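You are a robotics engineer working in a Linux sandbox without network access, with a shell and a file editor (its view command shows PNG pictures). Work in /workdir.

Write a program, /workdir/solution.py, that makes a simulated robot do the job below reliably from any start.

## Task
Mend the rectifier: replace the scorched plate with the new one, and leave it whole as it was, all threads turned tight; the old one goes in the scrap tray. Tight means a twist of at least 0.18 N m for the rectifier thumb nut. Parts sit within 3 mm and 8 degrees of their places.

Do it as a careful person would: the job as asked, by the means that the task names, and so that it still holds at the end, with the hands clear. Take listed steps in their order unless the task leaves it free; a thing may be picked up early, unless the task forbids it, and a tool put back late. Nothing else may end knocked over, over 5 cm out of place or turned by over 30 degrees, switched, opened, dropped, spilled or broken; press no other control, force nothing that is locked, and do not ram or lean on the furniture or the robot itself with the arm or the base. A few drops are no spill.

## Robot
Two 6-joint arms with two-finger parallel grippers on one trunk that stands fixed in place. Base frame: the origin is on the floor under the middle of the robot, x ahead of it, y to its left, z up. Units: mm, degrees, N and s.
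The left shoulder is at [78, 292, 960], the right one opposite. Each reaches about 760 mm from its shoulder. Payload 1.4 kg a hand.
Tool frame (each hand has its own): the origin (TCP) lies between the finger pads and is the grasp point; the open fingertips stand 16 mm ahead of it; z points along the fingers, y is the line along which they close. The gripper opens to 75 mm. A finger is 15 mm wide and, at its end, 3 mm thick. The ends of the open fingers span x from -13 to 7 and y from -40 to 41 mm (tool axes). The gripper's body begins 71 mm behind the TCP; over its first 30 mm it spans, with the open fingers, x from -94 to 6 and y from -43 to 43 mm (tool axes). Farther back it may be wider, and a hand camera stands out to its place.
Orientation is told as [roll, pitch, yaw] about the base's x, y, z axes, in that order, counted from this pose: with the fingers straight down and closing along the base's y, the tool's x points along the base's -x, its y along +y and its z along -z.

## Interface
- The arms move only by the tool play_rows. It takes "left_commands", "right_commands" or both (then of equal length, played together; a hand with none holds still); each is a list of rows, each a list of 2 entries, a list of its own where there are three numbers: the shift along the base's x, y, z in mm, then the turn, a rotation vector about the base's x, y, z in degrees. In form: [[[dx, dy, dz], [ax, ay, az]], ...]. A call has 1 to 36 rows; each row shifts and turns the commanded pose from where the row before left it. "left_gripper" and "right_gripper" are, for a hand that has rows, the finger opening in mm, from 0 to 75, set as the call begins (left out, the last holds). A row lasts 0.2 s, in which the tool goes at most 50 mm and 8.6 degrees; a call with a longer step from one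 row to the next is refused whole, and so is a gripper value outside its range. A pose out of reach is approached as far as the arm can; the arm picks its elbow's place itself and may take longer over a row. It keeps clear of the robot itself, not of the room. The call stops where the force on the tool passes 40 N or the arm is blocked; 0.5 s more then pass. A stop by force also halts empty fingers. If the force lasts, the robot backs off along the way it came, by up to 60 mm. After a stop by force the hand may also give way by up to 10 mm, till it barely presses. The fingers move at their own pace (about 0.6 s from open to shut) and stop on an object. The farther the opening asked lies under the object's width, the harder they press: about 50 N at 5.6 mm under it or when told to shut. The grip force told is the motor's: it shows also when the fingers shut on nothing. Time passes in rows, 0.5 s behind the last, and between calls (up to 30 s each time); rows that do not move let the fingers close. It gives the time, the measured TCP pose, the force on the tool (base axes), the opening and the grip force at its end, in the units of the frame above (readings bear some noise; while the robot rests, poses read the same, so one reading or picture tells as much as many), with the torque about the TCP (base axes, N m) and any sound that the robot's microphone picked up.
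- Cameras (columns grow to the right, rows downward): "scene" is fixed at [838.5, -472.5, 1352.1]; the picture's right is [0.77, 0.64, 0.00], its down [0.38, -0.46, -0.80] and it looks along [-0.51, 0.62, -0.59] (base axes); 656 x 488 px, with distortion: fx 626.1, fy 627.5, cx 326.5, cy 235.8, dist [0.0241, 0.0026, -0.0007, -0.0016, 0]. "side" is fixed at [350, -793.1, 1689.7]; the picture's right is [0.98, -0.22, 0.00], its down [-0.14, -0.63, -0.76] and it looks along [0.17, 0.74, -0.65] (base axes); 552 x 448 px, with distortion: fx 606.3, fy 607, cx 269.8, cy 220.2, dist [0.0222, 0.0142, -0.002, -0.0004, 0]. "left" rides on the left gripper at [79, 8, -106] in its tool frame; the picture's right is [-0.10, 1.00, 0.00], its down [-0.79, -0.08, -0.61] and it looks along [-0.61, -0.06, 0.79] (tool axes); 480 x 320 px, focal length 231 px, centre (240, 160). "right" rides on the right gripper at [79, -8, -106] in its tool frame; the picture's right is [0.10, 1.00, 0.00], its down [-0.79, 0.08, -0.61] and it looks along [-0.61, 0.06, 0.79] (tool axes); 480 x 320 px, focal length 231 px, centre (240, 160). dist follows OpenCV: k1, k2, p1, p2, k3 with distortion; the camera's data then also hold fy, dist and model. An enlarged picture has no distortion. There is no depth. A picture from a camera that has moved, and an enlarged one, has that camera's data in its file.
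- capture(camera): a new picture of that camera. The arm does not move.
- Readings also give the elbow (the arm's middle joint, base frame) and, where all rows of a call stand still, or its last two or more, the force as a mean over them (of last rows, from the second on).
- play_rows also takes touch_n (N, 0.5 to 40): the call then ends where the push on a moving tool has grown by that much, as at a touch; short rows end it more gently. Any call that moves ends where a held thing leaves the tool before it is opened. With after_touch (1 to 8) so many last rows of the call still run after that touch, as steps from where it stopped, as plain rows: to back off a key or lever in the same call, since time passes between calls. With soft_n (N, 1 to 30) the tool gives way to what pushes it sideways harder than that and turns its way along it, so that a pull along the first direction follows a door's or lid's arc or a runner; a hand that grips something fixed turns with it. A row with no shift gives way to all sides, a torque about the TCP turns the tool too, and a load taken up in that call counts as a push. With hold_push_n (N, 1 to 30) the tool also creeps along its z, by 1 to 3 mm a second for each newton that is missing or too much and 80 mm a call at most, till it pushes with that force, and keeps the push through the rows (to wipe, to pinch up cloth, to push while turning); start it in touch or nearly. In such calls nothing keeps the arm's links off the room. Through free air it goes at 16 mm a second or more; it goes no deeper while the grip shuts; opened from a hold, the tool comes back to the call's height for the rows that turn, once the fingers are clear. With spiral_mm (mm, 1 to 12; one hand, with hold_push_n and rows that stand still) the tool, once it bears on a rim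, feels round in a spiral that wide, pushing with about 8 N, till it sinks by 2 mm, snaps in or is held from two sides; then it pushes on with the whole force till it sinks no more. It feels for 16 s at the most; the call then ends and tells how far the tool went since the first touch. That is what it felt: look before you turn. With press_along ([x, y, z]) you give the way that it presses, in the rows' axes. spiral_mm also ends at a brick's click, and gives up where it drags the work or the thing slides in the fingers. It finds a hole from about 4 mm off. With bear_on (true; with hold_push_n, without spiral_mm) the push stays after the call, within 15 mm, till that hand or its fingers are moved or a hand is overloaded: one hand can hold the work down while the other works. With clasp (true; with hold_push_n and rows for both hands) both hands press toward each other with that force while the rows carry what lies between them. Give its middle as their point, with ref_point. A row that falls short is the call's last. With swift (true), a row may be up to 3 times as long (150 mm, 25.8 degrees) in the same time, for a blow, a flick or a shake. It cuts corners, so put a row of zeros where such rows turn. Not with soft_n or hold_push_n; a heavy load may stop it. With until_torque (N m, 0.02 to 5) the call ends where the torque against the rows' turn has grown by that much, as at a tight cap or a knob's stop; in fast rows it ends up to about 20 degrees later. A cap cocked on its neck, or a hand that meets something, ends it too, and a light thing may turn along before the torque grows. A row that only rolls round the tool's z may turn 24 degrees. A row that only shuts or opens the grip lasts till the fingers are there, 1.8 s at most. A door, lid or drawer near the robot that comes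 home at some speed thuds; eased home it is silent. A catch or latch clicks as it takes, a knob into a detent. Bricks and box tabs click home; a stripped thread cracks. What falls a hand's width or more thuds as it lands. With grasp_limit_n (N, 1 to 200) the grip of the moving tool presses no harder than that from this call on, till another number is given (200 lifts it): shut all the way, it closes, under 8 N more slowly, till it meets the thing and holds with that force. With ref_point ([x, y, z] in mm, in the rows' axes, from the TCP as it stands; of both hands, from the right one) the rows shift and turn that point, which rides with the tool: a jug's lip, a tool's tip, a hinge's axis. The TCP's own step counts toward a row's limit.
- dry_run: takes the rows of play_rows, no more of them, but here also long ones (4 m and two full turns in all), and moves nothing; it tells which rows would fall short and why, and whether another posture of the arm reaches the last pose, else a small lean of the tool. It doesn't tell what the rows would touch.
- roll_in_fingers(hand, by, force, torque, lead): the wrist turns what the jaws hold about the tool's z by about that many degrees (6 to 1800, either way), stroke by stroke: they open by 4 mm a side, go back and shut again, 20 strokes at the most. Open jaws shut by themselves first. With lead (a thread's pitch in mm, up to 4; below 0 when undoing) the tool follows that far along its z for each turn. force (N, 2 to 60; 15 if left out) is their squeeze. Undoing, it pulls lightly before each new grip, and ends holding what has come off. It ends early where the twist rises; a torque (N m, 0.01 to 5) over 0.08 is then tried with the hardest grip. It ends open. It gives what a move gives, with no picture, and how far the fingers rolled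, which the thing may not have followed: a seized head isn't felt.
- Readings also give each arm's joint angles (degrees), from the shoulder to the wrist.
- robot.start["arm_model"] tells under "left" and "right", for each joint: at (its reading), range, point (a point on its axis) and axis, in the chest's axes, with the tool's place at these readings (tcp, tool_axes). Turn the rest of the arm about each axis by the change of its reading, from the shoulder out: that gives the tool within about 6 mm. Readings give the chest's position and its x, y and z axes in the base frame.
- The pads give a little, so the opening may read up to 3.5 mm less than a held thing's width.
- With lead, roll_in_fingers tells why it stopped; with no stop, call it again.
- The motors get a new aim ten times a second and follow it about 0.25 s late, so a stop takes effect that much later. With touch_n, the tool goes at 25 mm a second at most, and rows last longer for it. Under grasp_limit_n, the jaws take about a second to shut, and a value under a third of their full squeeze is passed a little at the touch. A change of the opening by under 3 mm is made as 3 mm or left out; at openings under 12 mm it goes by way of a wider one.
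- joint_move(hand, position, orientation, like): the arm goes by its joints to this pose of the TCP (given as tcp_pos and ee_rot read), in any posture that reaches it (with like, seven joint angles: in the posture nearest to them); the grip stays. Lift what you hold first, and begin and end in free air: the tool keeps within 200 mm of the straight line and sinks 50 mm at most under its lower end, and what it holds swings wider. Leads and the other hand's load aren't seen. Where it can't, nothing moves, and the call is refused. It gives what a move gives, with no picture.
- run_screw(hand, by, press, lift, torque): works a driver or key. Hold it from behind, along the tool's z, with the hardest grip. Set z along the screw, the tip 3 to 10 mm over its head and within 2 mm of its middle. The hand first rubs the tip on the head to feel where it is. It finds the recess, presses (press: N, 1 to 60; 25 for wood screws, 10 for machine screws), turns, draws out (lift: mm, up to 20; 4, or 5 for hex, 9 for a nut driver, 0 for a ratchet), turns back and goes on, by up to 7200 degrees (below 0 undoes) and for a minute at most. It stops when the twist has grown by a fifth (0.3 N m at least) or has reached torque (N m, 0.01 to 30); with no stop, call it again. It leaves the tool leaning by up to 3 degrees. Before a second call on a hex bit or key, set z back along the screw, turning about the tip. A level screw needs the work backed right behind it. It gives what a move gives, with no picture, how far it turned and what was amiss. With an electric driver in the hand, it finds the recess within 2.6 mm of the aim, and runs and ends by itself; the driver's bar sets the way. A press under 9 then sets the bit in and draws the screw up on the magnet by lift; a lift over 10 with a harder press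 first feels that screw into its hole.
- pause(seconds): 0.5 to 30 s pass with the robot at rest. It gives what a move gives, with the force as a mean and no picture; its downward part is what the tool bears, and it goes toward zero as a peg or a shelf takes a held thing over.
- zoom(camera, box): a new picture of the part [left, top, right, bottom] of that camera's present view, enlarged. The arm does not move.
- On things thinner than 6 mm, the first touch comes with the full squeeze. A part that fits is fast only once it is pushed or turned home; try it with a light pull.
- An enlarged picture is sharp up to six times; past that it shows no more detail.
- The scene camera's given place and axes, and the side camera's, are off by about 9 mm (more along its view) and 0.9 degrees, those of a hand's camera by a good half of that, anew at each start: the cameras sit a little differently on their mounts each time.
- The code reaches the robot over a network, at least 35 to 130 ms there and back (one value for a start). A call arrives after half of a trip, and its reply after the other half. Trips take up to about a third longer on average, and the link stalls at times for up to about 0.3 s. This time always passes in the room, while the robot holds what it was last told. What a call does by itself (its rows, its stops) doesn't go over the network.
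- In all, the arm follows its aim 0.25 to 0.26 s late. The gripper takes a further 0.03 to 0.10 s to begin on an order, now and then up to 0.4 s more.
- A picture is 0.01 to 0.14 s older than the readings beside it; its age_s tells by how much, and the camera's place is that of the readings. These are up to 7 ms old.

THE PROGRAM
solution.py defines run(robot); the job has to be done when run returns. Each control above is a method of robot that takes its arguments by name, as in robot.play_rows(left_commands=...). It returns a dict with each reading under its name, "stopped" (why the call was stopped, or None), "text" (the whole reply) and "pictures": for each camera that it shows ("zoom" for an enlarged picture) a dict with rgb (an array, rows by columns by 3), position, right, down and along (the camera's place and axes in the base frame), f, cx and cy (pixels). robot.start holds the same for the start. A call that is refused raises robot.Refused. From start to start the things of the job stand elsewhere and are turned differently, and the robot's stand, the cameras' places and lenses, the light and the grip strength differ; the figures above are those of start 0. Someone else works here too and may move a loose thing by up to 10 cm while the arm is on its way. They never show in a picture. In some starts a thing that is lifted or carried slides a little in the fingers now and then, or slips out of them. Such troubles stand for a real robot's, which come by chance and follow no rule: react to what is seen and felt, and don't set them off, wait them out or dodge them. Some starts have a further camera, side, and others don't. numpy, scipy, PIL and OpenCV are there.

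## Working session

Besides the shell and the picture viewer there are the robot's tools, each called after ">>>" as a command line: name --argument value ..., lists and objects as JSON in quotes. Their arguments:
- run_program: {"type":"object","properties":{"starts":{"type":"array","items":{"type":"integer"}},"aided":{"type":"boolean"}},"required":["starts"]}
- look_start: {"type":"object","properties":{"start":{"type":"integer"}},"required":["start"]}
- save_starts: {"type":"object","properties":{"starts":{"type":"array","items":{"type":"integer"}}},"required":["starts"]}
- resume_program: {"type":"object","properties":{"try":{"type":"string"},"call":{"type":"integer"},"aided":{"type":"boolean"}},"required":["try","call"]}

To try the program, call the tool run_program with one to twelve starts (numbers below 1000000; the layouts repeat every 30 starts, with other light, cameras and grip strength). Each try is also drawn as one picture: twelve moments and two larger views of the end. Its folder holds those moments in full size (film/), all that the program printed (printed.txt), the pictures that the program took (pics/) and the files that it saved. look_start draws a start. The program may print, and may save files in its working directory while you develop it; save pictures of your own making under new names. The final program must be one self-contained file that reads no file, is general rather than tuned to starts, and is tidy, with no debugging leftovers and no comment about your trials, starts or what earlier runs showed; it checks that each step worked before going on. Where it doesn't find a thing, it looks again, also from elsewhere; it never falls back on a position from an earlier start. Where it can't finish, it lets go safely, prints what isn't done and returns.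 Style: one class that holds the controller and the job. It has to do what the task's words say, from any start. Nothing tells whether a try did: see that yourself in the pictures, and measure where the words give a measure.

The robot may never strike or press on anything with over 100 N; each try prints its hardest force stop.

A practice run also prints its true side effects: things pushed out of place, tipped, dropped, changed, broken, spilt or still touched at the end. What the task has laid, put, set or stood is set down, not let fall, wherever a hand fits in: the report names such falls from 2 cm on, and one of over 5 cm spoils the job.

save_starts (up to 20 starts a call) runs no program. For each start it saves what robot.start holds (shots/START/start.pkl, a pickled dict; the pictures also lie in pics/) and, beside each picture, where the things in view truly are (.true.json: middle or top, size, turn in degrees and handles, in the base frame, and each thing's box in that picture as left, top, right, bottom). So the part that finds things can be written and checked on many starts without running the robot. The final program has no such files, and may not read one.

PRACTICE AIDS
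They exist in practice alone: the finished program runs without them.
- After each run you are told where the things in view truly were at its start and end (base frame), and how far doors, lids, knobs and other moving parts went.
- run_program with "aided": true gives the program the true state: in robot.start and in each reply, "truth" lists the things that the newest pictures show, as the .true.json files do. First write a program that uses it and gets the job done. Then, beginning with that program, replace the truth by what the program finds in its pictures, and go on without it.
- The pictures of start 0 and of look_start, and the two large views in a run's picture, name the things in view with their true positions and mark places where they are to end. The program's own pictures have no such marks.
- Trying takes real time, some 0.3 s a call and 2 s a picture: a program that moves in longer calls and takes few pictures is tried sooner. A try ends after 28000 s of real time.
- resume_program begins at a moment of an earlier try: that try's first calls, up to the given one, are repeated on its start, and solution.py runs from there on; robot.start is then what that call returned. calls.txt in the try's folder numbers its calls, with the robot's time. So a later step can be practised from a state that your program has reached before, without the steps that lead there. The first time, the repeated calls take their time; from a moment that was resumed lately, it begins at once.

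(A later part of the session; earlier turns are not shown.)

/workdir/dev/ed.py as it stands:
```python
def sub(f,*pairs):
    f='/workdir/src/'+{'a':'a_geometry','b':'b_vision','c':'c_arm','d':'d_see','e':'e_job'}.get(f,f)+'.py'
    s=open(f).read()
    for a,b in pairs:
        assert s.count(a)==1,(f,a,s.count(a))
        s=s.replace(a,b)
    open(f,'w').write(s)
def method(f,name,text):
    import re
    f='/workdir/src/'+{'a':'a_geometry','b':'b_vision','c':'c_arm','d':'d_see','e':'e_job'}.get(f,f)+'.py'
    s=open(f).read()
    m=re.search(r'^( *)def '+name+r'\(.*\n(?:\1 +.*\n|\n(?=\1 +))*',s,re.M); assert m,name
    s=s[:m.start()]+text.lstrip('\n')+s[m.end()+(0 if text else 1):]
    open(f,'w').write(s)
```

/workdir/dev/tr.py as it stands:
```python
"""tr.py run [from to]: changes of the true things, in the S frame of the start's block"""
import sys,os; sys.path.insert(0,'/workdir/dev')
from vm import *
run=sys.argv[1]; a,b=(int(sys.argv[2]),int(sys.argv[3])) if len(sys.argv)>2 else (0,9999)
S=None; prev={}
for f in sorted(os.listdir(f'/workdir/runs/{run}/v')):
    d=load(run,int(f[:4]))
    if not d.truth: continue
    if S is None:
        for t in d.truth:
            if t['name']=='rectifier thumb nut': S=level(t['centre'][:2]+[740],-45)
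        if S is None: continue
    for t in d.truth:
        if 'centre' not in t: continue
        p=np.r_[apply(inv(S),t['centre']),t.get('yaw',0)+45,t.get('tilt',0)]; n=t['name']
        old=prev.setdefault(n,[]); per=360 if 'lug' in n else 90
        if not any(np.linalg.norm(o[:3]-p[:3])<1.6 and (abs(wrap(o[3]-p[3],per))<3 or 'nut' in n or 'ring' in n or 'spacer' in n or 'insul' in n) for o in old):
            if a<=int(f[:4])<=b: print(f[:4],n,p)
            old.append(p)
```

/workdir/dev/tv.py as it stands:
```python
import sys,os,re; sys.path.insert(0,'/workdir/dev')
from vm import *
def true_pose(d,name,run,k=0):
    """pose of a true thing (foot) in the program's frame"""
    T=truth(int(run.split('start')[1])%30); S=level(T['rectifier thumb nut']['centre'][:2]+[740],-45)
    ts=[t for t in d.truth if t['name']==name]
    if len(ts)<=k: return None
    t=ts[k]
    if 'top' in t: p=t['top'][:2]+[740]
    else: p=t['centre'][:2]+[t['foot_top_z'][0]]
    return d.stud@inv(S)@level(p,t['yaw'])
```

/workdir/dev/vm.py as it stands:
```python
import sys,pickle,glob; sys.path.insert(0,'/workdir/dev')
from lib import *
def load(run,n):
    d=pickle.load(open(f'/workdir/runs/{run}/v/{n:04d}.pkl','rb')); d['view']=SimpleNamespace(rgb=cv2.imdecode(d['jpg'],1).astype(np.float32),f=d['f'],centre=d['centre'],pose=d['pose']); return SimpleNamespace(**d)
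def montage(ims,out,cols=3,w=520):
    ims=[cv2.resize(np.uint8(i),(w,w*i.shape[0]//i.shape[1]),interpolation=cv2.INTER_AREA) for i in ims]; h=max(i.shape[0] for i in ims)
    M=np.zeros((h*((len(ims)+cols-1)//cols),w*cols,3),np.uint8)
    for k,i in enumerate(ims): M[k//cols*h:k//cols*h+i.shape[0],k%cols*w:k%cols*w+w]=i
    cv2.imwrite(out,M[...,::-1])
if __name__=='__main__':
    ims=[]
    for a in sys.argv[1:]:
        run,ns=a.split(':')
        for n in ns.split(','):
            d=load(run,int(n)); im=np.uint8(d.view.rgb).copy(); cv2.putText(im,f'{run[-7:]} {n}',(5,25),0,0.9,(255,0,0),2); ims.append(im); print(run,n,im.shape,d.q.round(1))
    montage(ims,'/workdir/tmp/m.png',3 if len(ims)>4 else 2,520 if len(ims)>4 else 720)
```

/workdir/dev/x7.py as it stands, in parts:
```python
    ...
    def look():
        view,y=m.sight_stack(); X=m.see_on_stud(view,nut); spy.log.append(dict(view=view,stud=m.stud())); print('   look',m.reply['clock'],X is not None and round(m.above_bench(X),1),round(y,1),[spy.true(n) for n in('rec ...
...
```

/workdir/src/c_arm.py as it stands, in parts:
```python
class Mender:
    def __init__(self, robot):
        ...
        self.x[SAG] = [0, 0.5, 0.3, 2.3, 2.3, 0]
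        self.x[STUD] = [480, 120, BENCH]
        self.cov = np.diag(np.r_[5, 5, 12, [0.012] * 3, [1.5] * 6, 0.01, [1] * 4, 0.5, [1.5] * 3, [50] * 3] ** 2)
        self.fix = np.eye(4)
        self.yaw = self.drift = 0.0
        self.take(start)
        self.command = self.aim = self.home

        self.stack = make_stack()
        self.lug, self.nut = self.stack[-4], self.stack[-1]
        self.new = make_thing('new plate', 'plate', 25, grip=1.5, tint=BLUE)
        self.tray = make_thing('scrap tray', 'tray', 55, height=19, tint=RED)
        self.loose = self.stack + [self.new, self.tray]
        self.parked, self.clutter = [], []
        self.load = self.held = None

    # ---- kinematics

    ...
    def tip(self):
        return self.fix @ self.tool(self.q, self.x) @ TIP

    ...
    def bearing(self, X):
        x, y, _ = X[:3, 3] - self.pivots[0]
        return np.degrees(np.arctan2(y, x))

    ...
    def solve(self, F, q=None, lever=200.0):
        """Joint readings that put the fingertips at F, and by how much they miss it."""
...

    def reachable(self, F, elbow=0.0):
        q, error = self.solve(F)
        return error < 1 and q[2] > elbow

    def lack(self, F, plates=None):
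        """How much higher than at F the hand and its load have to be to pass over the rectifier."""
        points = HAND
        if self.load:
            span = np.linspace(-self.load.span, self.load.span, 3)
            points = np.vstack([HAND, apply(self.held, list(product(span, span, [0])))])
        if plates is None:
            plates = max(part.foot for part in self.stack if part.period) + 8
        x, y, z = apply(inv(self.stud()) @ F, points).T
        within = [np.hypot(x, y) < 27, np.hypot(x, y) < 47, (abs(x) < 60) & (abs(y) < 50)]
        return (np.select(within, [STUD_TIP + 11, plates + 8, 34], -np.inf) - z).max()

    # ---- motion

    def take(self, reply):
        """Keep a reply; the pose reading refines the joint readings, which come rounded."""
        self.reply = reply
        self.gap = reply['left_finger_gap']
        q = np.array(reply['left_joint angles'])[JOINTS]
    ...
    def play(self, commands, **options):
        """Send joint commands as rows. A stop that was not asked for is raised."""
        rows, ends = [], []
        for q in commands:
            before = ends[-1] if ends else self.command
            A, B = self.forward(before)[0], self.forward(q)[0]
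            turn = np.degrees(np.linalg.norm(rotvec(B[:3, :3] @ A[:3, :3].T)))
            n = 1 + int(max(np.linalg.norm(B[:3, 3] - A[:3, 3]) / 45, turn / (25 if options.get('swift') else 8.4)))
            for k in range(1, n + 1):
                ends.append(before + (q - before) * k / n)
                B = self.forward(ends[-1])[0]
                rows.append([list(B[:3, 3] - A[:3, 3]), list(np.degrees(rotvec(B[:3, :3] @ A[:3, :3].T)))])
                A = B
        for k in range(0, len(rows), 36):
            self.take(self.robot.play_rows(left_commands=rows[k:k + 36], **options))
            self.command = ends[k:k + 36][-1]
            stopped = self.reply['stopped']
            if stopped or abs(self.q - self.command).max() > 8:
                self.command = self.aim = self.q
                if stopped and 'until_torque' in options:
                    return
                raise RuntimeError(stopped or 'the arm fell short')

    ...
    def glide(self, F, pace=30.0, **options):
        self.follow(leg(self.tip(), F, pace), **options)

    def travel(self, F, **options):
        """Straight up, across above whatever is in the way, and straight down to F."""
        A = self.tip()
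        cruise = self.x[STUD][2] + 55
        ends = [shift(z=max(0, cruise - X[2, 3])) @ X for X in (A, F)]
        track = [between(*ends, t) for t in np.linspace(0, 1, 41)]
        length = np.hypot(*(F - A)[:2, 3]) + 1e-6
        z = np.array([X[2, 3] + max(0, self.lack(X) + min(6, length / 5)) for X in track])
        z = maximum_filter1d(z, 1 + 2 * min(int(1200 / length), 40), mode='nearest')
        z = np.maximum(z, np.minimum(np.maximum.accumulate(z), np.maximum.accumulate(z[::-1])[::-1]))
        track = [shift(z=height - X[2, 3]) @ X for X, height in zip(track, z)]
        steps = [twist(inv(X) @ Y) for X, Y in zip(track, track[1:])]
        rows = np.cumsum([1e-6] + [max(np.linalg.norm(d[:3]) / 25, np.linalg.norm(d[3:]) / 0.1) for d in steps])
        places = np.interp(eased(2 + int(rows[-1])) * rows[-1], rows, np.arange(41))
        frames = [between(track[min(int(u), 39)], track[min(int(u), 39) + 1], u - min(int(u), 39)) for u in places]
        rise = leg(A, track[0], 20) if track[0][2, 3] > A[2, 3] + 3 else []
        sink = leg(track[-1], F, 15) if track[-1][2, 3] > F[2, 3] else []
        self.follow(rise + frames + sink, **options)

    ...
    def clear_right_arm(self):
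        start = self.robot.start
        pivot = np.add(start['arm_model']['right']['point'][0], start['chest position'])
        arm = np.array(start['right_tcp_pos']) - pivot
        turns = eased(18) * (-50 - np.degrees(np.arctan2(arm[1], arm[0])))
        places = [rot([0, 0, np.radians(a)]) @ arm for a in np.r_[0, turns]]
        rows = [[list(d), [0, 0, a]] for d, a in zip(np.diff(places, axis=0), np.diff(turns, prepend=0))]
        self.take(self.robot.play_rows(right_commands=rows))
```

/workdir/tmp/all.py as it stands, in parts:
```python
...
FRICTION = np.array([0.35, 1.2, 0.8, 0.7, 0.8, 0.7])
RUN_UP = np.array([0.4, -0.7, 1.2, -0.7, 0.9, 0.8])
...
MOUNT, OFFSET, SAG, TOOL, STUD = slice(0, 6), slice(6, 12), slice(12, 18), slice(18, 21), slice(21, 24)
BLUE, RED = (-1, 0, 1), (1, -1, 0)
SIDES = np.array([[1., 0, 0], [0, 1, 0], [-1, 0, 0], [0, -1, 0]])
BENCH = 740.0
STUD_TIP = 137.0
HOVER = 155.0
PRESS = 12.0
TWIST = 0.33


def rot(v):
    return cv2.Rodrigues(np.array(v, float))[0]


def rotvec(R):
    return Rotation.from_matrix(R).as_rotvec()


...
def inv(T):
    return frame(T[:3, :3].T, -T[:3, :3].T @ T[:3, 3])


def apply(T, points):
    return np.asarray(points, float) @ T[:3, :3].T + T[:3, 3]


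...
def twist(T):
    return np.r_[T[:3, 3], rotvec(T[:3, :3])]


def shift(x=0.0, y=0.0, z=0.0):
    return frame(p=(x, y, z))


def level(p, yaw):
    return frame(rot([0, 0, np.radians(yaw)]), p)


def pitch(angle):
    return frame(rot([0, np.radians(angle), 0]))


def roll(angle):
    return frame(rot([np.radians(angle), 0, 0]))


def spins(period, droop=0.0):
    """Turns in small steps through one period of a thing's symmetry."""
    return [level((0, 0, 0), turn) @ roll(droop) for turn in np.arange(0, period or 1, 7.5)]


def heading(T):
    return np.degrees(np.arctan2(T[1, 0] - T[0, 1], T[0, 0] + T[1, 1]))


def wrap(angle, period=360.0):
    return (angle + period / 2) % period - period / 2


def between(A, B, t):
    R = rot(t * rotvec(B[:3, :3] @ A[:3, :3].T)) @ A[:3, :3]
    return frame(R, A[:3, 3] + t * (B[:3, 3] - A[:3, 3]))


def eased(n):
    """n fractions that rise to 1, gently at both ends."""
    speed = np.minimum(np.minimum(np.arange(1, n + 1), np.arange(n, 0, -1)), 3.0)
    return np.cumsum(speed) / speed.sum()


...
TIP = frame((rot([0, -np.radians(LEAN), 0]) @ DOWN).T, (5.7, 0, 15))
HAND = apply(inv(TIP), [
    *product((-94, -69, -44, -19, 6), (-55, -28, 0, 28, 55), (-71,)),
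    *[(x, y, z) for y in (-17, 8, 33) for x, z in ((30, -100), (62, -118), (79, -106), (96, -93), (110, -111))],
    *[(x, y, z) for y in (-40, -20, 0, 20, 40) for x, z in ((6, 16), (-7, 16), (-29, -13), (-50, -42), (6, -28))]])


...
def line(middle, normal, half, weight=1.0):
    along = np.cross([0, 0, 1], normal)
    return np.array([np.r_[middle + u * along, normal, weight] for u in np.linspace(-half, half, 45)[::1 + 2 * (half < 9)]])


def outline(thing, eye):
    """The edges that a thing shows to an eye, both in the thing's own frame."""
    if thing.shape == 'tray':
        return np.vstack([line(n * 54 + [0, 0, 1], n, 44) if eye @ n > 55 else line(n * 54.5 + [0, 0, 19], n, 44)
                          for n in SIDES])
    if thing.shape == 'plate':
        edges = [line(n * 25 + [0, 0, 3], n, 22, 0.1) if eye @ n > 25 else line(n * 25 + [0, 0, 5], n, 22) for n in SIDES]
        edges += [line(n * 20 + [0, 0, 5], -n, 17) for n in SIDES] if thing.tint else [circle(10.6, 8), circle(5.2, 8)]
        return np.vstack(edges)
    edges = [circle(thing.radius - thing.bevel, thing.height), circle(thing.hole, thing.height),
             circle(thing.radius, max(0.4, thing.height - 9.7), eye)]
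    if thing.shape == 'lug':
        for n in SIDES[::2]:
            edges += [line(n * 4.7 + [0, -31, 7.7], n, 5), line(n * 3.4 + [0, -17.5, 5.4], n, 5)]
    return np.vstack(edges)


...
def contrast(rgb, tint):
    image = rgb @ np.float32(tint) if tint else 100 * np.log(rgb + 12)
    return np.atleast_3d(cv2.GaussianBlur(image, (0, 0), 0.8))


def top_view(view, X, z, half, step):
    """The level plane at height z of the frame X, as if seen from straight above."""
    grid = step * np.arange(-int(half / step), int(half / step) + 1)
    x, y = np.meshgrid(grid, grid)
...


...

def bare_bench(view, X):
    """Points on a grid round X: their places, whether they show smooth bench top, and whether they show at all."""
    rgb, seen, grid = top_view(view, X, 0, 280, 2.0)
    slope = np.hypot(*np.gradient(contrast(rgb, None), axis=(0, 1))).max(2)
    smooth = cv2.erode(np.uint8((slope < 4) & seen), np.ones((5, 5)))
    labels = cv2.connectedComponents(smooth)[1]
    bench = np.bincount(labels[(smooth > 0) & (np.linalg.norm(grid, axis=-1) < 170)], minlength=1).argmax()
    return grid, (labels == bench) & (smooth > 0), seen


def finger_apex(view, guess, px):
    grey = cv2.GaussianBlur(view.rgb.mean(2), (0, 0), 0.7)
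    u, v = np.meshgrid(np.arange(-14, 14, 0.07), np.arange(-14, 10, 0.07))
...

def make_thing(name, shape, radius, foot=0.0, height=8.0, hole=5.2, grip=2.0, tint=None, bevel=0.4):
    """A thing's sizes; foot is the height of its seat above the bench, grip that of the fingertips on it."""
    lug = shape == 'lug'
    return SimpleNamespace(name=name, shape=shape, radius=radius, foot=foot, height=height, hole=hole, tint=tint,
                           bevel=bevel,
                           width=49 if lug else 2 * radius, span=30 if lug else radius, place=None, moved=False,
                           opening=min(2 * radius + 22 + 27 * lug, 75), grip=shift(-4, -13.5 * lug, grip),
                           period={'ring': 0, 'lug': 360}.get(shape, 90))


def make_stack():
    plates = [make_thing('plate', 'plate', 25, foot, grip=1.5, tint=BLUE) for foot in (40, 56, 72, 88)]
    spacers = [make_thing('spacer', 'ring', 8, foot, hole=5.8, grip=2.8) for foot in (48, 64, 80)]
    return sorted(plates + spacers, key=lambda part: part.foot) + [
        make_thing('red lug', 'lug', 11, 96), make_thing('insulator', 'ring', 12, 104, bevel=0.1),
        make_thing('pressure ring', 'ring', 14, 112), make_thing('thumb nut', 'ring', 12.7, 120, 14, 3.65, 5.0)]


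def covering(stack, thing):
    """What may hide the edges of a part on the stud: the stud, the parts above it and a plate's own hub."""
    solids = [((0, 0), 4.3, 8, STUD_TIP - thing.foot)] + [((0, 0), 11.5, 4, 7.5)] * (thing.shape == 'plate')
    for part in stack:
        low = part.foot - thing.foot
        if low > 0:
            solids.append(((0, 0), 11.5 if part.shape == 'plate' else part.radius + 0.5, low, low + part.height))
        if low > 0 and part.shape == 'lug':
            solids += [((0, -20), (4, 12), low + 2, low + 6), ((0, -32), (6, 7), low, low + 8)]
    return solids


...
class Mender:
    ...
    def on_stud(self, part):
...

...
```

```bash
cd /workdir; cp -r src tmp/src_v2
python - <<'E'
import sys; sys.path.insert(0,'/workdir/dev')
from ed import *
sub('a',
("""HAND = apply(inv(TIP), [
    *product((-94, -69, -44, -19, 6), (-55, -28, 0, 28, 55), (-71,)),
    *[(x, y, z) for y in (-17, 8, 33) for x, z in ((30, -100), (62, -118), (79, -106), (96, -93), (110, -111))],
    *[(x, y, z) for y in (-40, -20, 0, 20, 40) for x, z in ((6, 16), (-7, 16), (-29, -13), (-50, -42), (6, -28))]])
""","""FINGER = apply(inv(TIP), [(x, 0, z) for z in range(16, -71, -6) for x in (6, 0.75 * z - 19, 0.375 * z - 6.5)])
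BODY = apply(inv(TIP), [
    *product(range(-94, 7, 14), range(-42, 43, 14), [-71]), *product(range(-94, 7, 14), (-58, 58), [-101]),
    *[(x, y, z) for y in (-17, -4, 8, 20, 33)
      for x, z in ((18, -100), (32, -100), (47, -109), (62, -118), (79, -106), (96, -93), (110, -111))]])
"""),
("""def pitch(angle):""","""def turn(angle):
    return level((0, 0, 0), angle)


def pitch(angle):"""),
("[level((0, 0, 0), turn) @ roll(droop) for turn in np.arange(0, period or 1, 7.5)]","[turn(angle) @ roll(droop) for angle in np.arange(0, period or 1, 7.5)]"),
("STUD_TIP = 137.0\n","BLOCK, BLOCK_TOP = (50, 40), 24.0\nSTUD_TIP = 137.0\n"),
("TWIST = 0.33\n","TWIST = 0.34\n"),
("""    turn = np.degrees""","""XX""") if False else ("def between(A, B, t):","""def apart(A, B):
    return np.hypot(*(A - B)[:2, 3])


def between(A, B, t):"""))
sub('b',
("""        return np.vstack([line(n * 54 + [0, 0, 1], n, 44) if eye @ n > 55 else line(n * 54.5 + [0, 0, 19], n, 44)
                          for n in SIDES])""",
"""        return np.vstack([line(n * 53 + [0, 0, 4], n, 42) if eye @ n > 58 else line(n * 55 + [0, 0, 22], n, 44)
                          for n in SIDES])"""))
method('b','bare_bench','''
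def bare_bench(view, X):
    """Points on a grid round X, and whether they show smooth bench top."""
    rgb, seen, grid = top_view(view, X, 0, 280, 2.0)
    image = contrast(rgb, None)
    smooth = cv2.erode(np.uint8((np.hypot(*np.gradient(image, axis=(0, 1))).max(2) < 4) & seen), np.ones((5, 5)))
    count, labels = cv2.connectedComponents(smooth)
    areas = np.bincount(labels[(smooth > 0) & (np.linalg.norm(grid, axis=-1) < 170)], minlength=count)
    colours = np.array([np.median(image[labels == k], axis=0) for k in range(count)])
    alike = (abs(colours - colours[areas.argmax()]).max(1) < 20) & (areas > 200)
    return grid, alike[labels]
''')
method('b','make_thing','''
def make_thing(name, shape, radius, foot=0.0, height=8.0, hole=5.2, grip=2.0, tint=None, bevel=0.4):
    """A thing's sizes and state; foot is the height of its seat above the bench, grip that of the fingertips on it."""
    width, span = (49, 30) if shape == 'lug' else (2 * radius, radius)
    middle = shift(y=radius - width / 2)
    return SimpleNamespace(name=name, shape=shape, radius=radius, foot=foot, height=height, hole=hole, tint=tint,
                           bevel=bevel, width=width, span=span, middle=middle, half=np.array([radius, width / 2]),
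                           opening=min(width + 22, 75), grip=middle @ shift(-4, 0, grip),
                           period={'ring': 0, 'lug': 360}.get(shape, 90), place=None, moved=False)
''')
sub('b',("""        if low > 0 and part.shape == 'lug':""","""        if low > 0 and part.shape == 'plate':
            solids.append(((0, 0), (26, 26), low + 2.5, low + 5.5))
        if low > 0 and part.shape == 'lug':"""),
("make_thing('plate', 'plate', 25, foot, grip=1.5, tint=BLUE)","make_thing('plate', 'plate', 25, foot, grip=1.8, tint=BLUE)"))

sub('c',("""        self.stack = make_stack()
        self.lug, self.nut = self.stack[-4], self.stack[-1]
        self.new = make_thing('new plate', 'plate', 25, grip=1.5, tint=BLUE)
        self.tray = make_thing('scrap tray', 'tray', 55, height=19, tint=RED)
        self.loose = self.stack + [self.new, self.tray]
        self.parked, self.clutter = [], []
        self.load = self.held = None
""","""        self.stack = make_stack()
        self.lug, self.nut = self.stack[-4], self.stack[-1]
        self.new = make_thing('new plate', 'plate', 25, grip=1.8, tint=BLUE)
        self.tray = make_thing('scrap tray', 'tray', 55, height=22, tint=RED)
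        self.things = self.stack + [self.new, self.tray]
        self.whole, self.spots = list(self.stack), []
        self.old = self.rest = self.part = self.askew = self.load = self.held = None
        self.tight, self.troubles = False, 0
"""),
("            turn = np.degrees(np.linalg.norm(rotvec(B[:3, :3] @ A[:3, :3].T)))\n","            angle = np.degrees(np.linalg.norm(rotvec(B[:3, :3] @ A[:3, :3].T)))\n"),
("/ 45, turn / (25","/ 45, angle / (25"),
("        length = np.hypot(*(F - A)[:2, 3]) + 1e-6\n","        length = apart(A, F) + 1e-6\n"),
("""        turns = eased(18) * (-50 - np.degrees(np.arctan2(arm[1], arm[0])))
        places = [rot([0, 0, np.radians(a)]) @ arm for a in np.r_[0, turns]]
        rows = [[list(d), [0, 0, a]] for d, a in zip(np.diff(places, axis=0), np.diff(turns, prepend=0))]""",
"""        angles = eased(18) * (-50 - np.degrees(np.arctan2(arm[1], arm[0])))
        places = [apply(turn(angle), arm) for angle in np.r_[0, angles]]
        rows = [[list(d), [0, 0, a]] for d, a in zip(np.diff(places, axis=0), np.diff(angles, prepend=0))]"""))
method('c','reachable','''
    def reachable(self, F, elbow=0.0):
        if abs(wrap(heading(F) - self.bearing(F))) > 100:
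            return False
        q, error = self.solve(F)
        return error < 1 and q[2] > elbow

    def obstacles(self, spare):
        """Boxes round all that is known to stand on the bench, as pose, half sizes and height."""
        stud, tray = self.stud(), self.tray.place
        boxes = [(stud, BLOCK, BLOCK_TOP), (stud, (8, 8), STUD_TIP), (stud @ self.lug.middle, self.lug.half, 40),
                 (stud @ shift(y=190), (400, 100), 95)]
        if tray is not None:
            boxes += [(tray @ turn(angle) @ shift(54), (2, 55), 22) for angle in (0, 90, 180, 270)]
        if self.rest is not None:
            boxes.append((self.rest, (30, 30), 22))
        for part in self.things[:-1]:
            X = self.stud(part.foot) if self.on_stud(part) else part.place
            if X is not None and part is not spare and part is not self.load:
                boxes.append((X @ part.middle, part.half, part.height))
        return boxes
''')
method('c','lack','''
    def lack(self, F, beside=12.0, above=11.0, gaps=(0, 40, 75), spare=None):
        """How much higher than at F the hand and its load have to be to keep these margins from all obstacles."""
        points = [BODY - [0, 0, 5]] + [FINGER + [0, side * (gap / 2 + 2), 0] for gap in gaps for side in (-1, 1)]
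        if self.load:
            corners = [(x, y, 0) for x, y in product(*np.linspace(-self.load.half, self.load.half, 5).T)]
            points.append(apply(self.held @ self.load.middle, corners))
        points = apply(F, np.vstack(points))
        lack = self.x[STUD][2] - points[:len(BODY), 2].min()
        for X, half, height in self.obstacles(spare):
            local = apply(inv(X), points)
            inside = np.all(abs(local[:, :2]) < np.add(half, beside), axis=1)
            lack = np.max(height + above - local[inside, 2], initial=lack)
        return lack
''')
method('c','settle','''
    def near(self, F, room):
        error = twist(inv(F) @ self.tip())
        return np.all(abs(error[:3]) < room) and np.linalg.norm(error[3:]) < 0.07

    def settle(self, F, room):
        """Come to rest near F, running every joint up to its aim from one side and learning how far the command is off."""
        lead, learnt = FRICTION * np.sign(RUN_UP), 0.0
        self.aim = aim = self.solve(F)[0]
        for k in range(12):
            ramp = [aim - lead + RUN_UP * t for t in (0.65, 0.3, 0, 0)]
            self.play([aim + RUN_UP + lead] * 3 + ramp + [aim])
            step = np.clip(learnt + (self.q - aim) * max(0.75 / (1 + k / 2), 0.3), -2.0, 2.0) - learnt
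            self.command, learnt = self.command + step, learnt + step
            if self.near(F, room):
                return
        self.command = self.command - learnt
        raise RuntimeError('the hand does not come to rest at its place')

    def reach(self, F, room, pace=8.0):
        if not self.near(F, room):
            self.glide(F, pace)
        if not self.near(F, room):
            self.settle(F, room)
''')
method('c','miss','')
E
sed -n 1,400p src/c_arm.py | grep -n "def " | tr '\n' ' '
```

```text
2:    def __init__(self, robot): 38:    def forward(self, q): 48:    def tool(self, q, x): 53:    def camera(self, q, x): 56:    def tip(self): 59:    def eye(self): 62:    def stud(self, z=0.0, yaw=None): 65:    def above_bench(self, X): 68:    def bearing(self, X): 72:    def distance(self, X): 75:    def solve(self, F, q=None, lever=200.0): 92:    def reachable(self, F, elbow=0.0): 98:    def obstacles(self, spare): 113:    def lack(self, F, beside=12.0, above=11.0, gaps=(0, 40, 75), spare=None): 129:    def take(self, reply): 140:    def play(self, commands, **options): 163:    def follow(self, frames, wait=0, **options): 179:    def glide(self, F, pace=30.0, **options): 182:    def travel(self, F, **options): 201:    def near(self, F, room): 205:    def settle(self, F, room): 219:    def reach(self, F, room, pace=8.0): 225:    def fingers(self, gap, **options): 228:    def clear_right_arm(self): 
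```

```bash
cd /workdir && ls -la . src dev tmp | head -120 && wc -l src/*.py && cat mk.sh && cat src/a_*.py
```

```text
.:
total 152
drwxr-xr-x 10 agent agent  4096 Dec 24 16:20 .
drwxr-xr-x 22 root  root   4096 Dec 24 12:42 ..
drwxr-xr-x  2 agent agent  4096 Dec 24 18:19 __pycache__
drwxr-xr-x  2 agent agent  4096 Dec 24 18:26 dev
-rwxr-xr-x  1 agent agent   187 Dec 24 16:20 mk.sh
-rw-r--r--  1 agent agent   419 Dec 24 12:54 mont.py
drwxr-xr-x  2 agent agent  4096 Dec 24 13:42 pics
drwxr-xr-x 54 agent agent  4096 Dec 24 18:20 runs
drwxr-xr-x 32 agent agent  4096 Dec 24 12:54 shots
-rw-r--r--  1 agent agent 58116 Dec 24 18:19 solution.py
drwxr-xr-x  2 agent agent  4096 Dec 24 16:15 src
drwxr-xr-x  3 agent agent  4096 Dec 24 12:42 start0
-rw-r--r--  1 agent agent   596 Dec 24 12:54 summ.py
-rw-r--r--  1 agent agent 35610 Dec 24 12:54 summ.txt
drwxr-xr-x  4 agent agent  4096 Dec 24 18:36 tmp

dev:
total 10612
drwxr-xr-x  2 agent agent     4096 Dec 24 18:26 .
drwxr-xr-x 10 agent agent     4096 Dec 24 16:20 ..
-rw-r--r--  1 agent agent     1281 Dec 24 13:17 an1.py
-rw-r--r--  1 agent agent      598 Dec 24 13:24 an2.py
-rw-r--r--  1 agent agent     1376 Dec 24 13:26 an3.py
-rw-r--r--  1 agent agent     1487 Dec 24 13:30 an4.py
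-rw-r--r--  1 agent agent     2254 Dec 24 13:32 an5.py
-rw-r--r--  1 agent agent     1516 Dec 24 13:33 an6.py
-rw-r--r--  1 agent agent     2187 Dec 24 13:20 base.py
-rw-r--r--  1 agent agent 10677021 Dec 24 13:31 calib.pkl
-rw-r--r--  1 agent agent    16634 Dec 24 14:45 core.py
-rw-r--r--  1 agent agent      617 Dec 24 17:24 ed.py
-rw-r--r--  1 agent agent     1044 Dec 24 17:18 ev.py
-rw-r--r--  1 agent agent     1754 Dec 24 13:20 exp2.py
-rw-r--r--  1 agent agent     3256 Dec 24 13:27 exp3.py
-rw-r--r--  1 agent agent     1562 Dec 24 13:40 exp4.py
-rw-r--r--  1 agent agent     5126 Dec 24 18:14 h.py
-rw-r--r--  1 agent agent     1757 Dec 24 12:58 kin.py
-rw-r--r--  1 agent agent      486 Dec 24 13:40 lay.py
-rw-r--r--  1 agent agent     1025 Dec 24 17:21 lib.py
-rw-r--r--  1 agent agent      742 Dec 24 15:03 lm.py
-rw-r--r--  1 agent agent      618 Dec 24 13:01 mont.py
-rw-r--r--  1 agent agent      547 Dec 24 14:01 off.py
-rw-r--r--  1 agent agent     2049 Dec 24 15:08 see.py
-rw-r--r--  1 agent agent     2655 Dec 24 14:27 spy.py
-rw-r--r--  1 agent agent     1174 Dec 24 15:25 spy2.py
-rw-r--r--  1 agent agent      519 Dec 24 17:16 st.py
-rw-r--r--  1 agent agent      568 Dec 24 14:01 t1.py
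-rw-r--r--  1 agent agent     1552 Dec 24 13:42 tips.py
-rw-r--r--  1 agent agent     1188 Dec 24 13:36 top.py
-rw-r--r--  1 agent agent      986 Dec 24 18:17 tr.py
-rw-r--r--  1 agent agent      485 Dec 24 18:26 tv.py
-rw-r--r--  1 agent agent     5021 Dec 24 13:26 vis.py
-rw-r--r--  1 agent agent     1050 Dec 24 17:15 vm.py
-rw-r--r--  1 agent agent     3518 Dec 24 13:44 x1.py
-rw-r--r--  1 agent agent     1381 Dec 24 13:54 x2.py
-rw-r--r--  1 agent agent     1496 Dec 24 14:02 x3.py
-rw-r--r--  1 agent agent     1530 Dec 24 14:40 x4.py
-rw-r--r--  1 agent agent     3169 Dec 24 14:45 x5.py
-rw-r--r--  1 agent agent     1964 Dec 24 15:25 x6.py
-rw-r--r--  1 agent agent     1289 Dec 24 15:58 x7.py

src:
total 68
drwxr-xr-x  2 agent agent  4096 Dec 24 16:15 .
drwxr-xr-x 10 agent agent  4096 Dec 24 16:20 ..
-rw-r--r--  1 agent agent  4629 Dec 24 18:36 a_geometry.py
-rw-r--r--  1 agent agent 10233 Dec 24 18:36 b_vision.py
-rw-r--r--  1 agent agent 11615 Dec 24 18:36 c_arm.py
-rw-r--r--  1 agent agent 11629 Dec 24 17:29 d_see.py
-rw-r--r--  1 agent agent 16006 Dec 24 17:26 e_job.py

tmp:
total 7228
drwxr-xr-x  4 agent agent    4096 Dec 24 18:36 .
drwxr-xr-x 10 agent agent    4096 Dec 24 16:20 ..
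-rw-r--r--  1 agent agent  777219 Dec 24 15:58 a.png
-rw-r--r--  1 agent agent   51915 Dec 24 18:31 all.py
-rw-r--r--  1 agent agent 2408677 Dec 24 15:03 b.png
-rw-r--r--  1 agent agent 1350095 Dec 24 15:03 c.png
-rw-r--r--  1 agent agent 1306017 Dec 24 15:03 d.png
-rw-r--r--  1 agent agent    7633 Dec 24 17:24 e1.py
-rw-r--r--  1 agent agent    2050 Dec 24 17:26 e2.py
-rw-r--r--  1 agent agent     711 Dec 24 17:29 e3.py
-rw-r--r--  1 agent agent    1075 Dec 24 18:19 exp1.py
-rw-r--r--  1 agent agent 1413088 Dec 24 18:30 m.png
-rw-r--r--  1 agent agent     775 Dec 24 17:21 o1
-rw-r--r--  1 agent agent     774 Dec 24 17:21 o2
-rw-r--r--  1 agent agent     964 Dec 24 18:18 s2.py
drwxr-xr-x  2 agent agent    4096 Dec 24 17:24 src_v1
drwxr-xr-x  2 agent agent    4096 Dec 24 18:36 src_v2
-rw-r--r--  1 agent agent    2054 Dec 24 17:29 t.py
-rw-r--r--  1 agent agent     549 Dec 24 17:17 t2.py
-rw-r--r--  1 agent agent    1162 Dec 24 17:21 t3.py
-rw-r--r--  1 agent agent    1139 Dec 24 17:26 t4.py
-rw-r--r--  1 agent agent     631 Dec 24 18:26 t5.py
-rw-r--r--  1 agent agent     459 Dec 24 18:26 t6.py
-rw-r--r--  1 agent agent     582 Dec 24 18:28 t7.py
-rw-r--r--  1 agent agent    1033 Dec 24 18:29 t8.py
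-rw-r--r--  1 agent agent     606 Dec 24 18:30 t9.py
  161 src/a_geometry.py
  185 src/b_vision.py
  236 src/c_arm.py
  212 src/d_see.py
  360 src/e_job.py
 1154 total
#!/bin/bash
# mk.sh [extra python line]
cd /workdir; cat src/[a-z]_*.py dev/h.py > solution.py; [ -n "$1" ] && echo -e "$1" >> solution.py; python -m py_compile solution.py && echo built
"""Replace the scorched plate of a rectifier stack, with the left arm and its hand camera."""
from itertools import product
from types import SimpleNamespace

import cv2
import numpy as np
from scipy.ndimage import maximum_filter1d
from scipy.spatial.transform import Rotation

JOINTS = [0, 1, 3, 4, 5, 6]
FRICTION = np.array([0.35, 1.2, 0.8, 0.7, 0.8, 0.7])
RUN_UP = np.array([0.4, -0.7, 1.2, -0.7, 0.9, 0.8])
LEAN = 20.0
DOWN = np.diag([-1.0, 1.0, -1.0])
MOUNT, OFFSET, SAG, TOOL, STUD = slice(0, 6), slice(6, 12), slice(12, 18), slice(18, 21), slice(21, 24)
BLUE, RED = (-1, 0, 1), (1, -1, 0)
SIDES = np.array([[1., 0, 0], [0, 1, 0], [-1, 0, 0], [0, -1, 0]])
BENCH = 740.0
BLOCK, BLOCK_TOP = (50, 40), 24.0
STUD_TIP = 137.0
HOVER = 155.0
PRESS = 12.0
TWIST = 0.34


def rot(v):
    return cv2.Rodrigues(np.array(v, float))[0]


def rotvec(R):
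    return Rotation.from_matrix(R).as_rotvec()


def frame(R=None, p=(0, 0, 0)):
    T = np.eye(4)
    T[:3, 3] = p
    if R is not None:
        T[:3, :3] = R
    return T


def inv(T):
    return frame(T[:3, :3].T, -T[:3, :3].T @ T[:3, 3])


def apply(T, points):
    return np.asarray(points, float) @ T[:3, :3].T + T[:3, 3]


def nudge(x):
    return frame(rot(x[3:]), x[:3])


def twist(T):
    return np.r_[T[:3, 3], rotvec(T[:3, :3])]


def shift(x=0.0, y=0.0, z=0.0):
    return frame(p=(x, y, z))


def level(p, yaw):
    return frame(rot([0, 0, np.radians(yaw)]), p)


def turn(angle):
    return level((0, 0, 0), angle)


def pitch(angle):
    return frame(rot([0, np.radians(angle), 0]))


def roll(angle):
    return frame(rot([np.radians(angle), 0, 0]))


def spins(period, droop=0.0):
    """Turns in small steps through one period of a thing's symmetry."""
    return [turn(angle) @ roll(droop) for angle in np.arange(0, period or 1, 7.5)]


def heading(T):
    return np.degrees(np.arctan2(T[1, 0] - T[0, 1], T[0, 0] + T[1, 1]))


def wrap(angle, period=360.0):
    return (angle + period / 2) % period - period / 2


def apart(A, B):
    return np.hypot(*(A - B)[:2, 3])


def between(A, B, t):
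    R = rot(t * rotvec(B[:3, :3] @ A[:3, :3].T)) @ A[:3, :3]
    return frame(R, A[:3, 3] + t * (B[:3, 3] - A[:3, 3]))


def eased(n):
    """n fractions that rise to 1, gently at both ends."""
    speed = np.minimum(np.minimum(np.arange(1, n + 1), np.arange(n, 0, -1)), 3.0)
    return np.cumsum(speed) / speed.sum()


def read_tool(reply):
    R = Rotation.from_euler('xyz', reply['left_ee_rot'], degrees=True).as_matrix()
    return frame(R @ DOWN, reply['left_tcp_pos'])


def told_pose(picture):
    axes = np.array([picture['right'], picture['down'], picture['along']]).T
    return frame(Rotation.from_matrix(axes).as_matrix(), picture['position'])


def leg(A, B, pace=30.0):
    """Poses from A to B, at most pace mm and 6 degrees apart."""
    d = twist(inv(A) @ B)
    n = 2 + int(max(np.linalg.norm(d[:3]) / pace, np.degrees(np.linalg.norm(d[3:])) / 6))
    return [between(A, B, t) for t in eased(n)]


# The frame between the fingertips, level when the hand leans forward by LEAN, and points on the hand in it.
TIP = frame((rot([0, -np.radians(LEAN), 0]) @ DOWN).T, (5.7, 0, 15))
FINGER = apply(inv(TIP), [(x, 0, z) for z in range(16, -71, -6) for x in (6, 0.75 * z - 19, 0.375 * z - 6.5)])
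BODY = apply(inv(TIP), [
    *product(range(-94, 7, 14), range(-42, 43, 14), [-71]), *product(range(-94, 7, 14), (-58, 58), [-101]),
    *[(x, y, z) for y in (-17, -4, 8, 20, 33)
      for x, z in ((18, -100), (32, -100), (47, -109), (62, -118), (79, -106), (96, -93), (110, -111))]])


def make_view(picture, pose):
    return SimpleNamespace(rgb=picture['rgb'].astype(np.float32), f=picture['f'], pose=pose,
                           centre=np.array([picture['cx'], picture['cy']]) - 0.5)


def project(view, points):
    return view.centre + view.f * points[..., :2] / np.maximum(points[..., 2:], 1.0)


def in_picture(view, uv, margin=2):
    size = np.array(view.rgb.shape[1::-1])
    return np.all((uv > margin) & (uv < size - 1 - margin), axis=-1)


def sample(image, uv):
    return cv2.remap(image, uv.astype(np.float32), None, cv2.INTER_LINEAR, borderMode=cv2.BORDER_REPLICATE)


def hidden(points, eye, solids):
    out = np.zeros(len(points), bool)
    ray = eye - points
    for (x, y), half, low, high in solids:
        for z in np.linspace(low, high, 2 + int((high - low) / 1.5)):
            t = (z - points[:, 2]) / ray[:, 2]
            d = points[:, :2] + t[:, None] * ray[:, :2] - (x, y)
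            inside = np.hypot(*d.T) < half if np.isscalar(half) else np.all(abs(d) < half, axis=1)
            out |= inside & (t > 2e-3)
    return out
```

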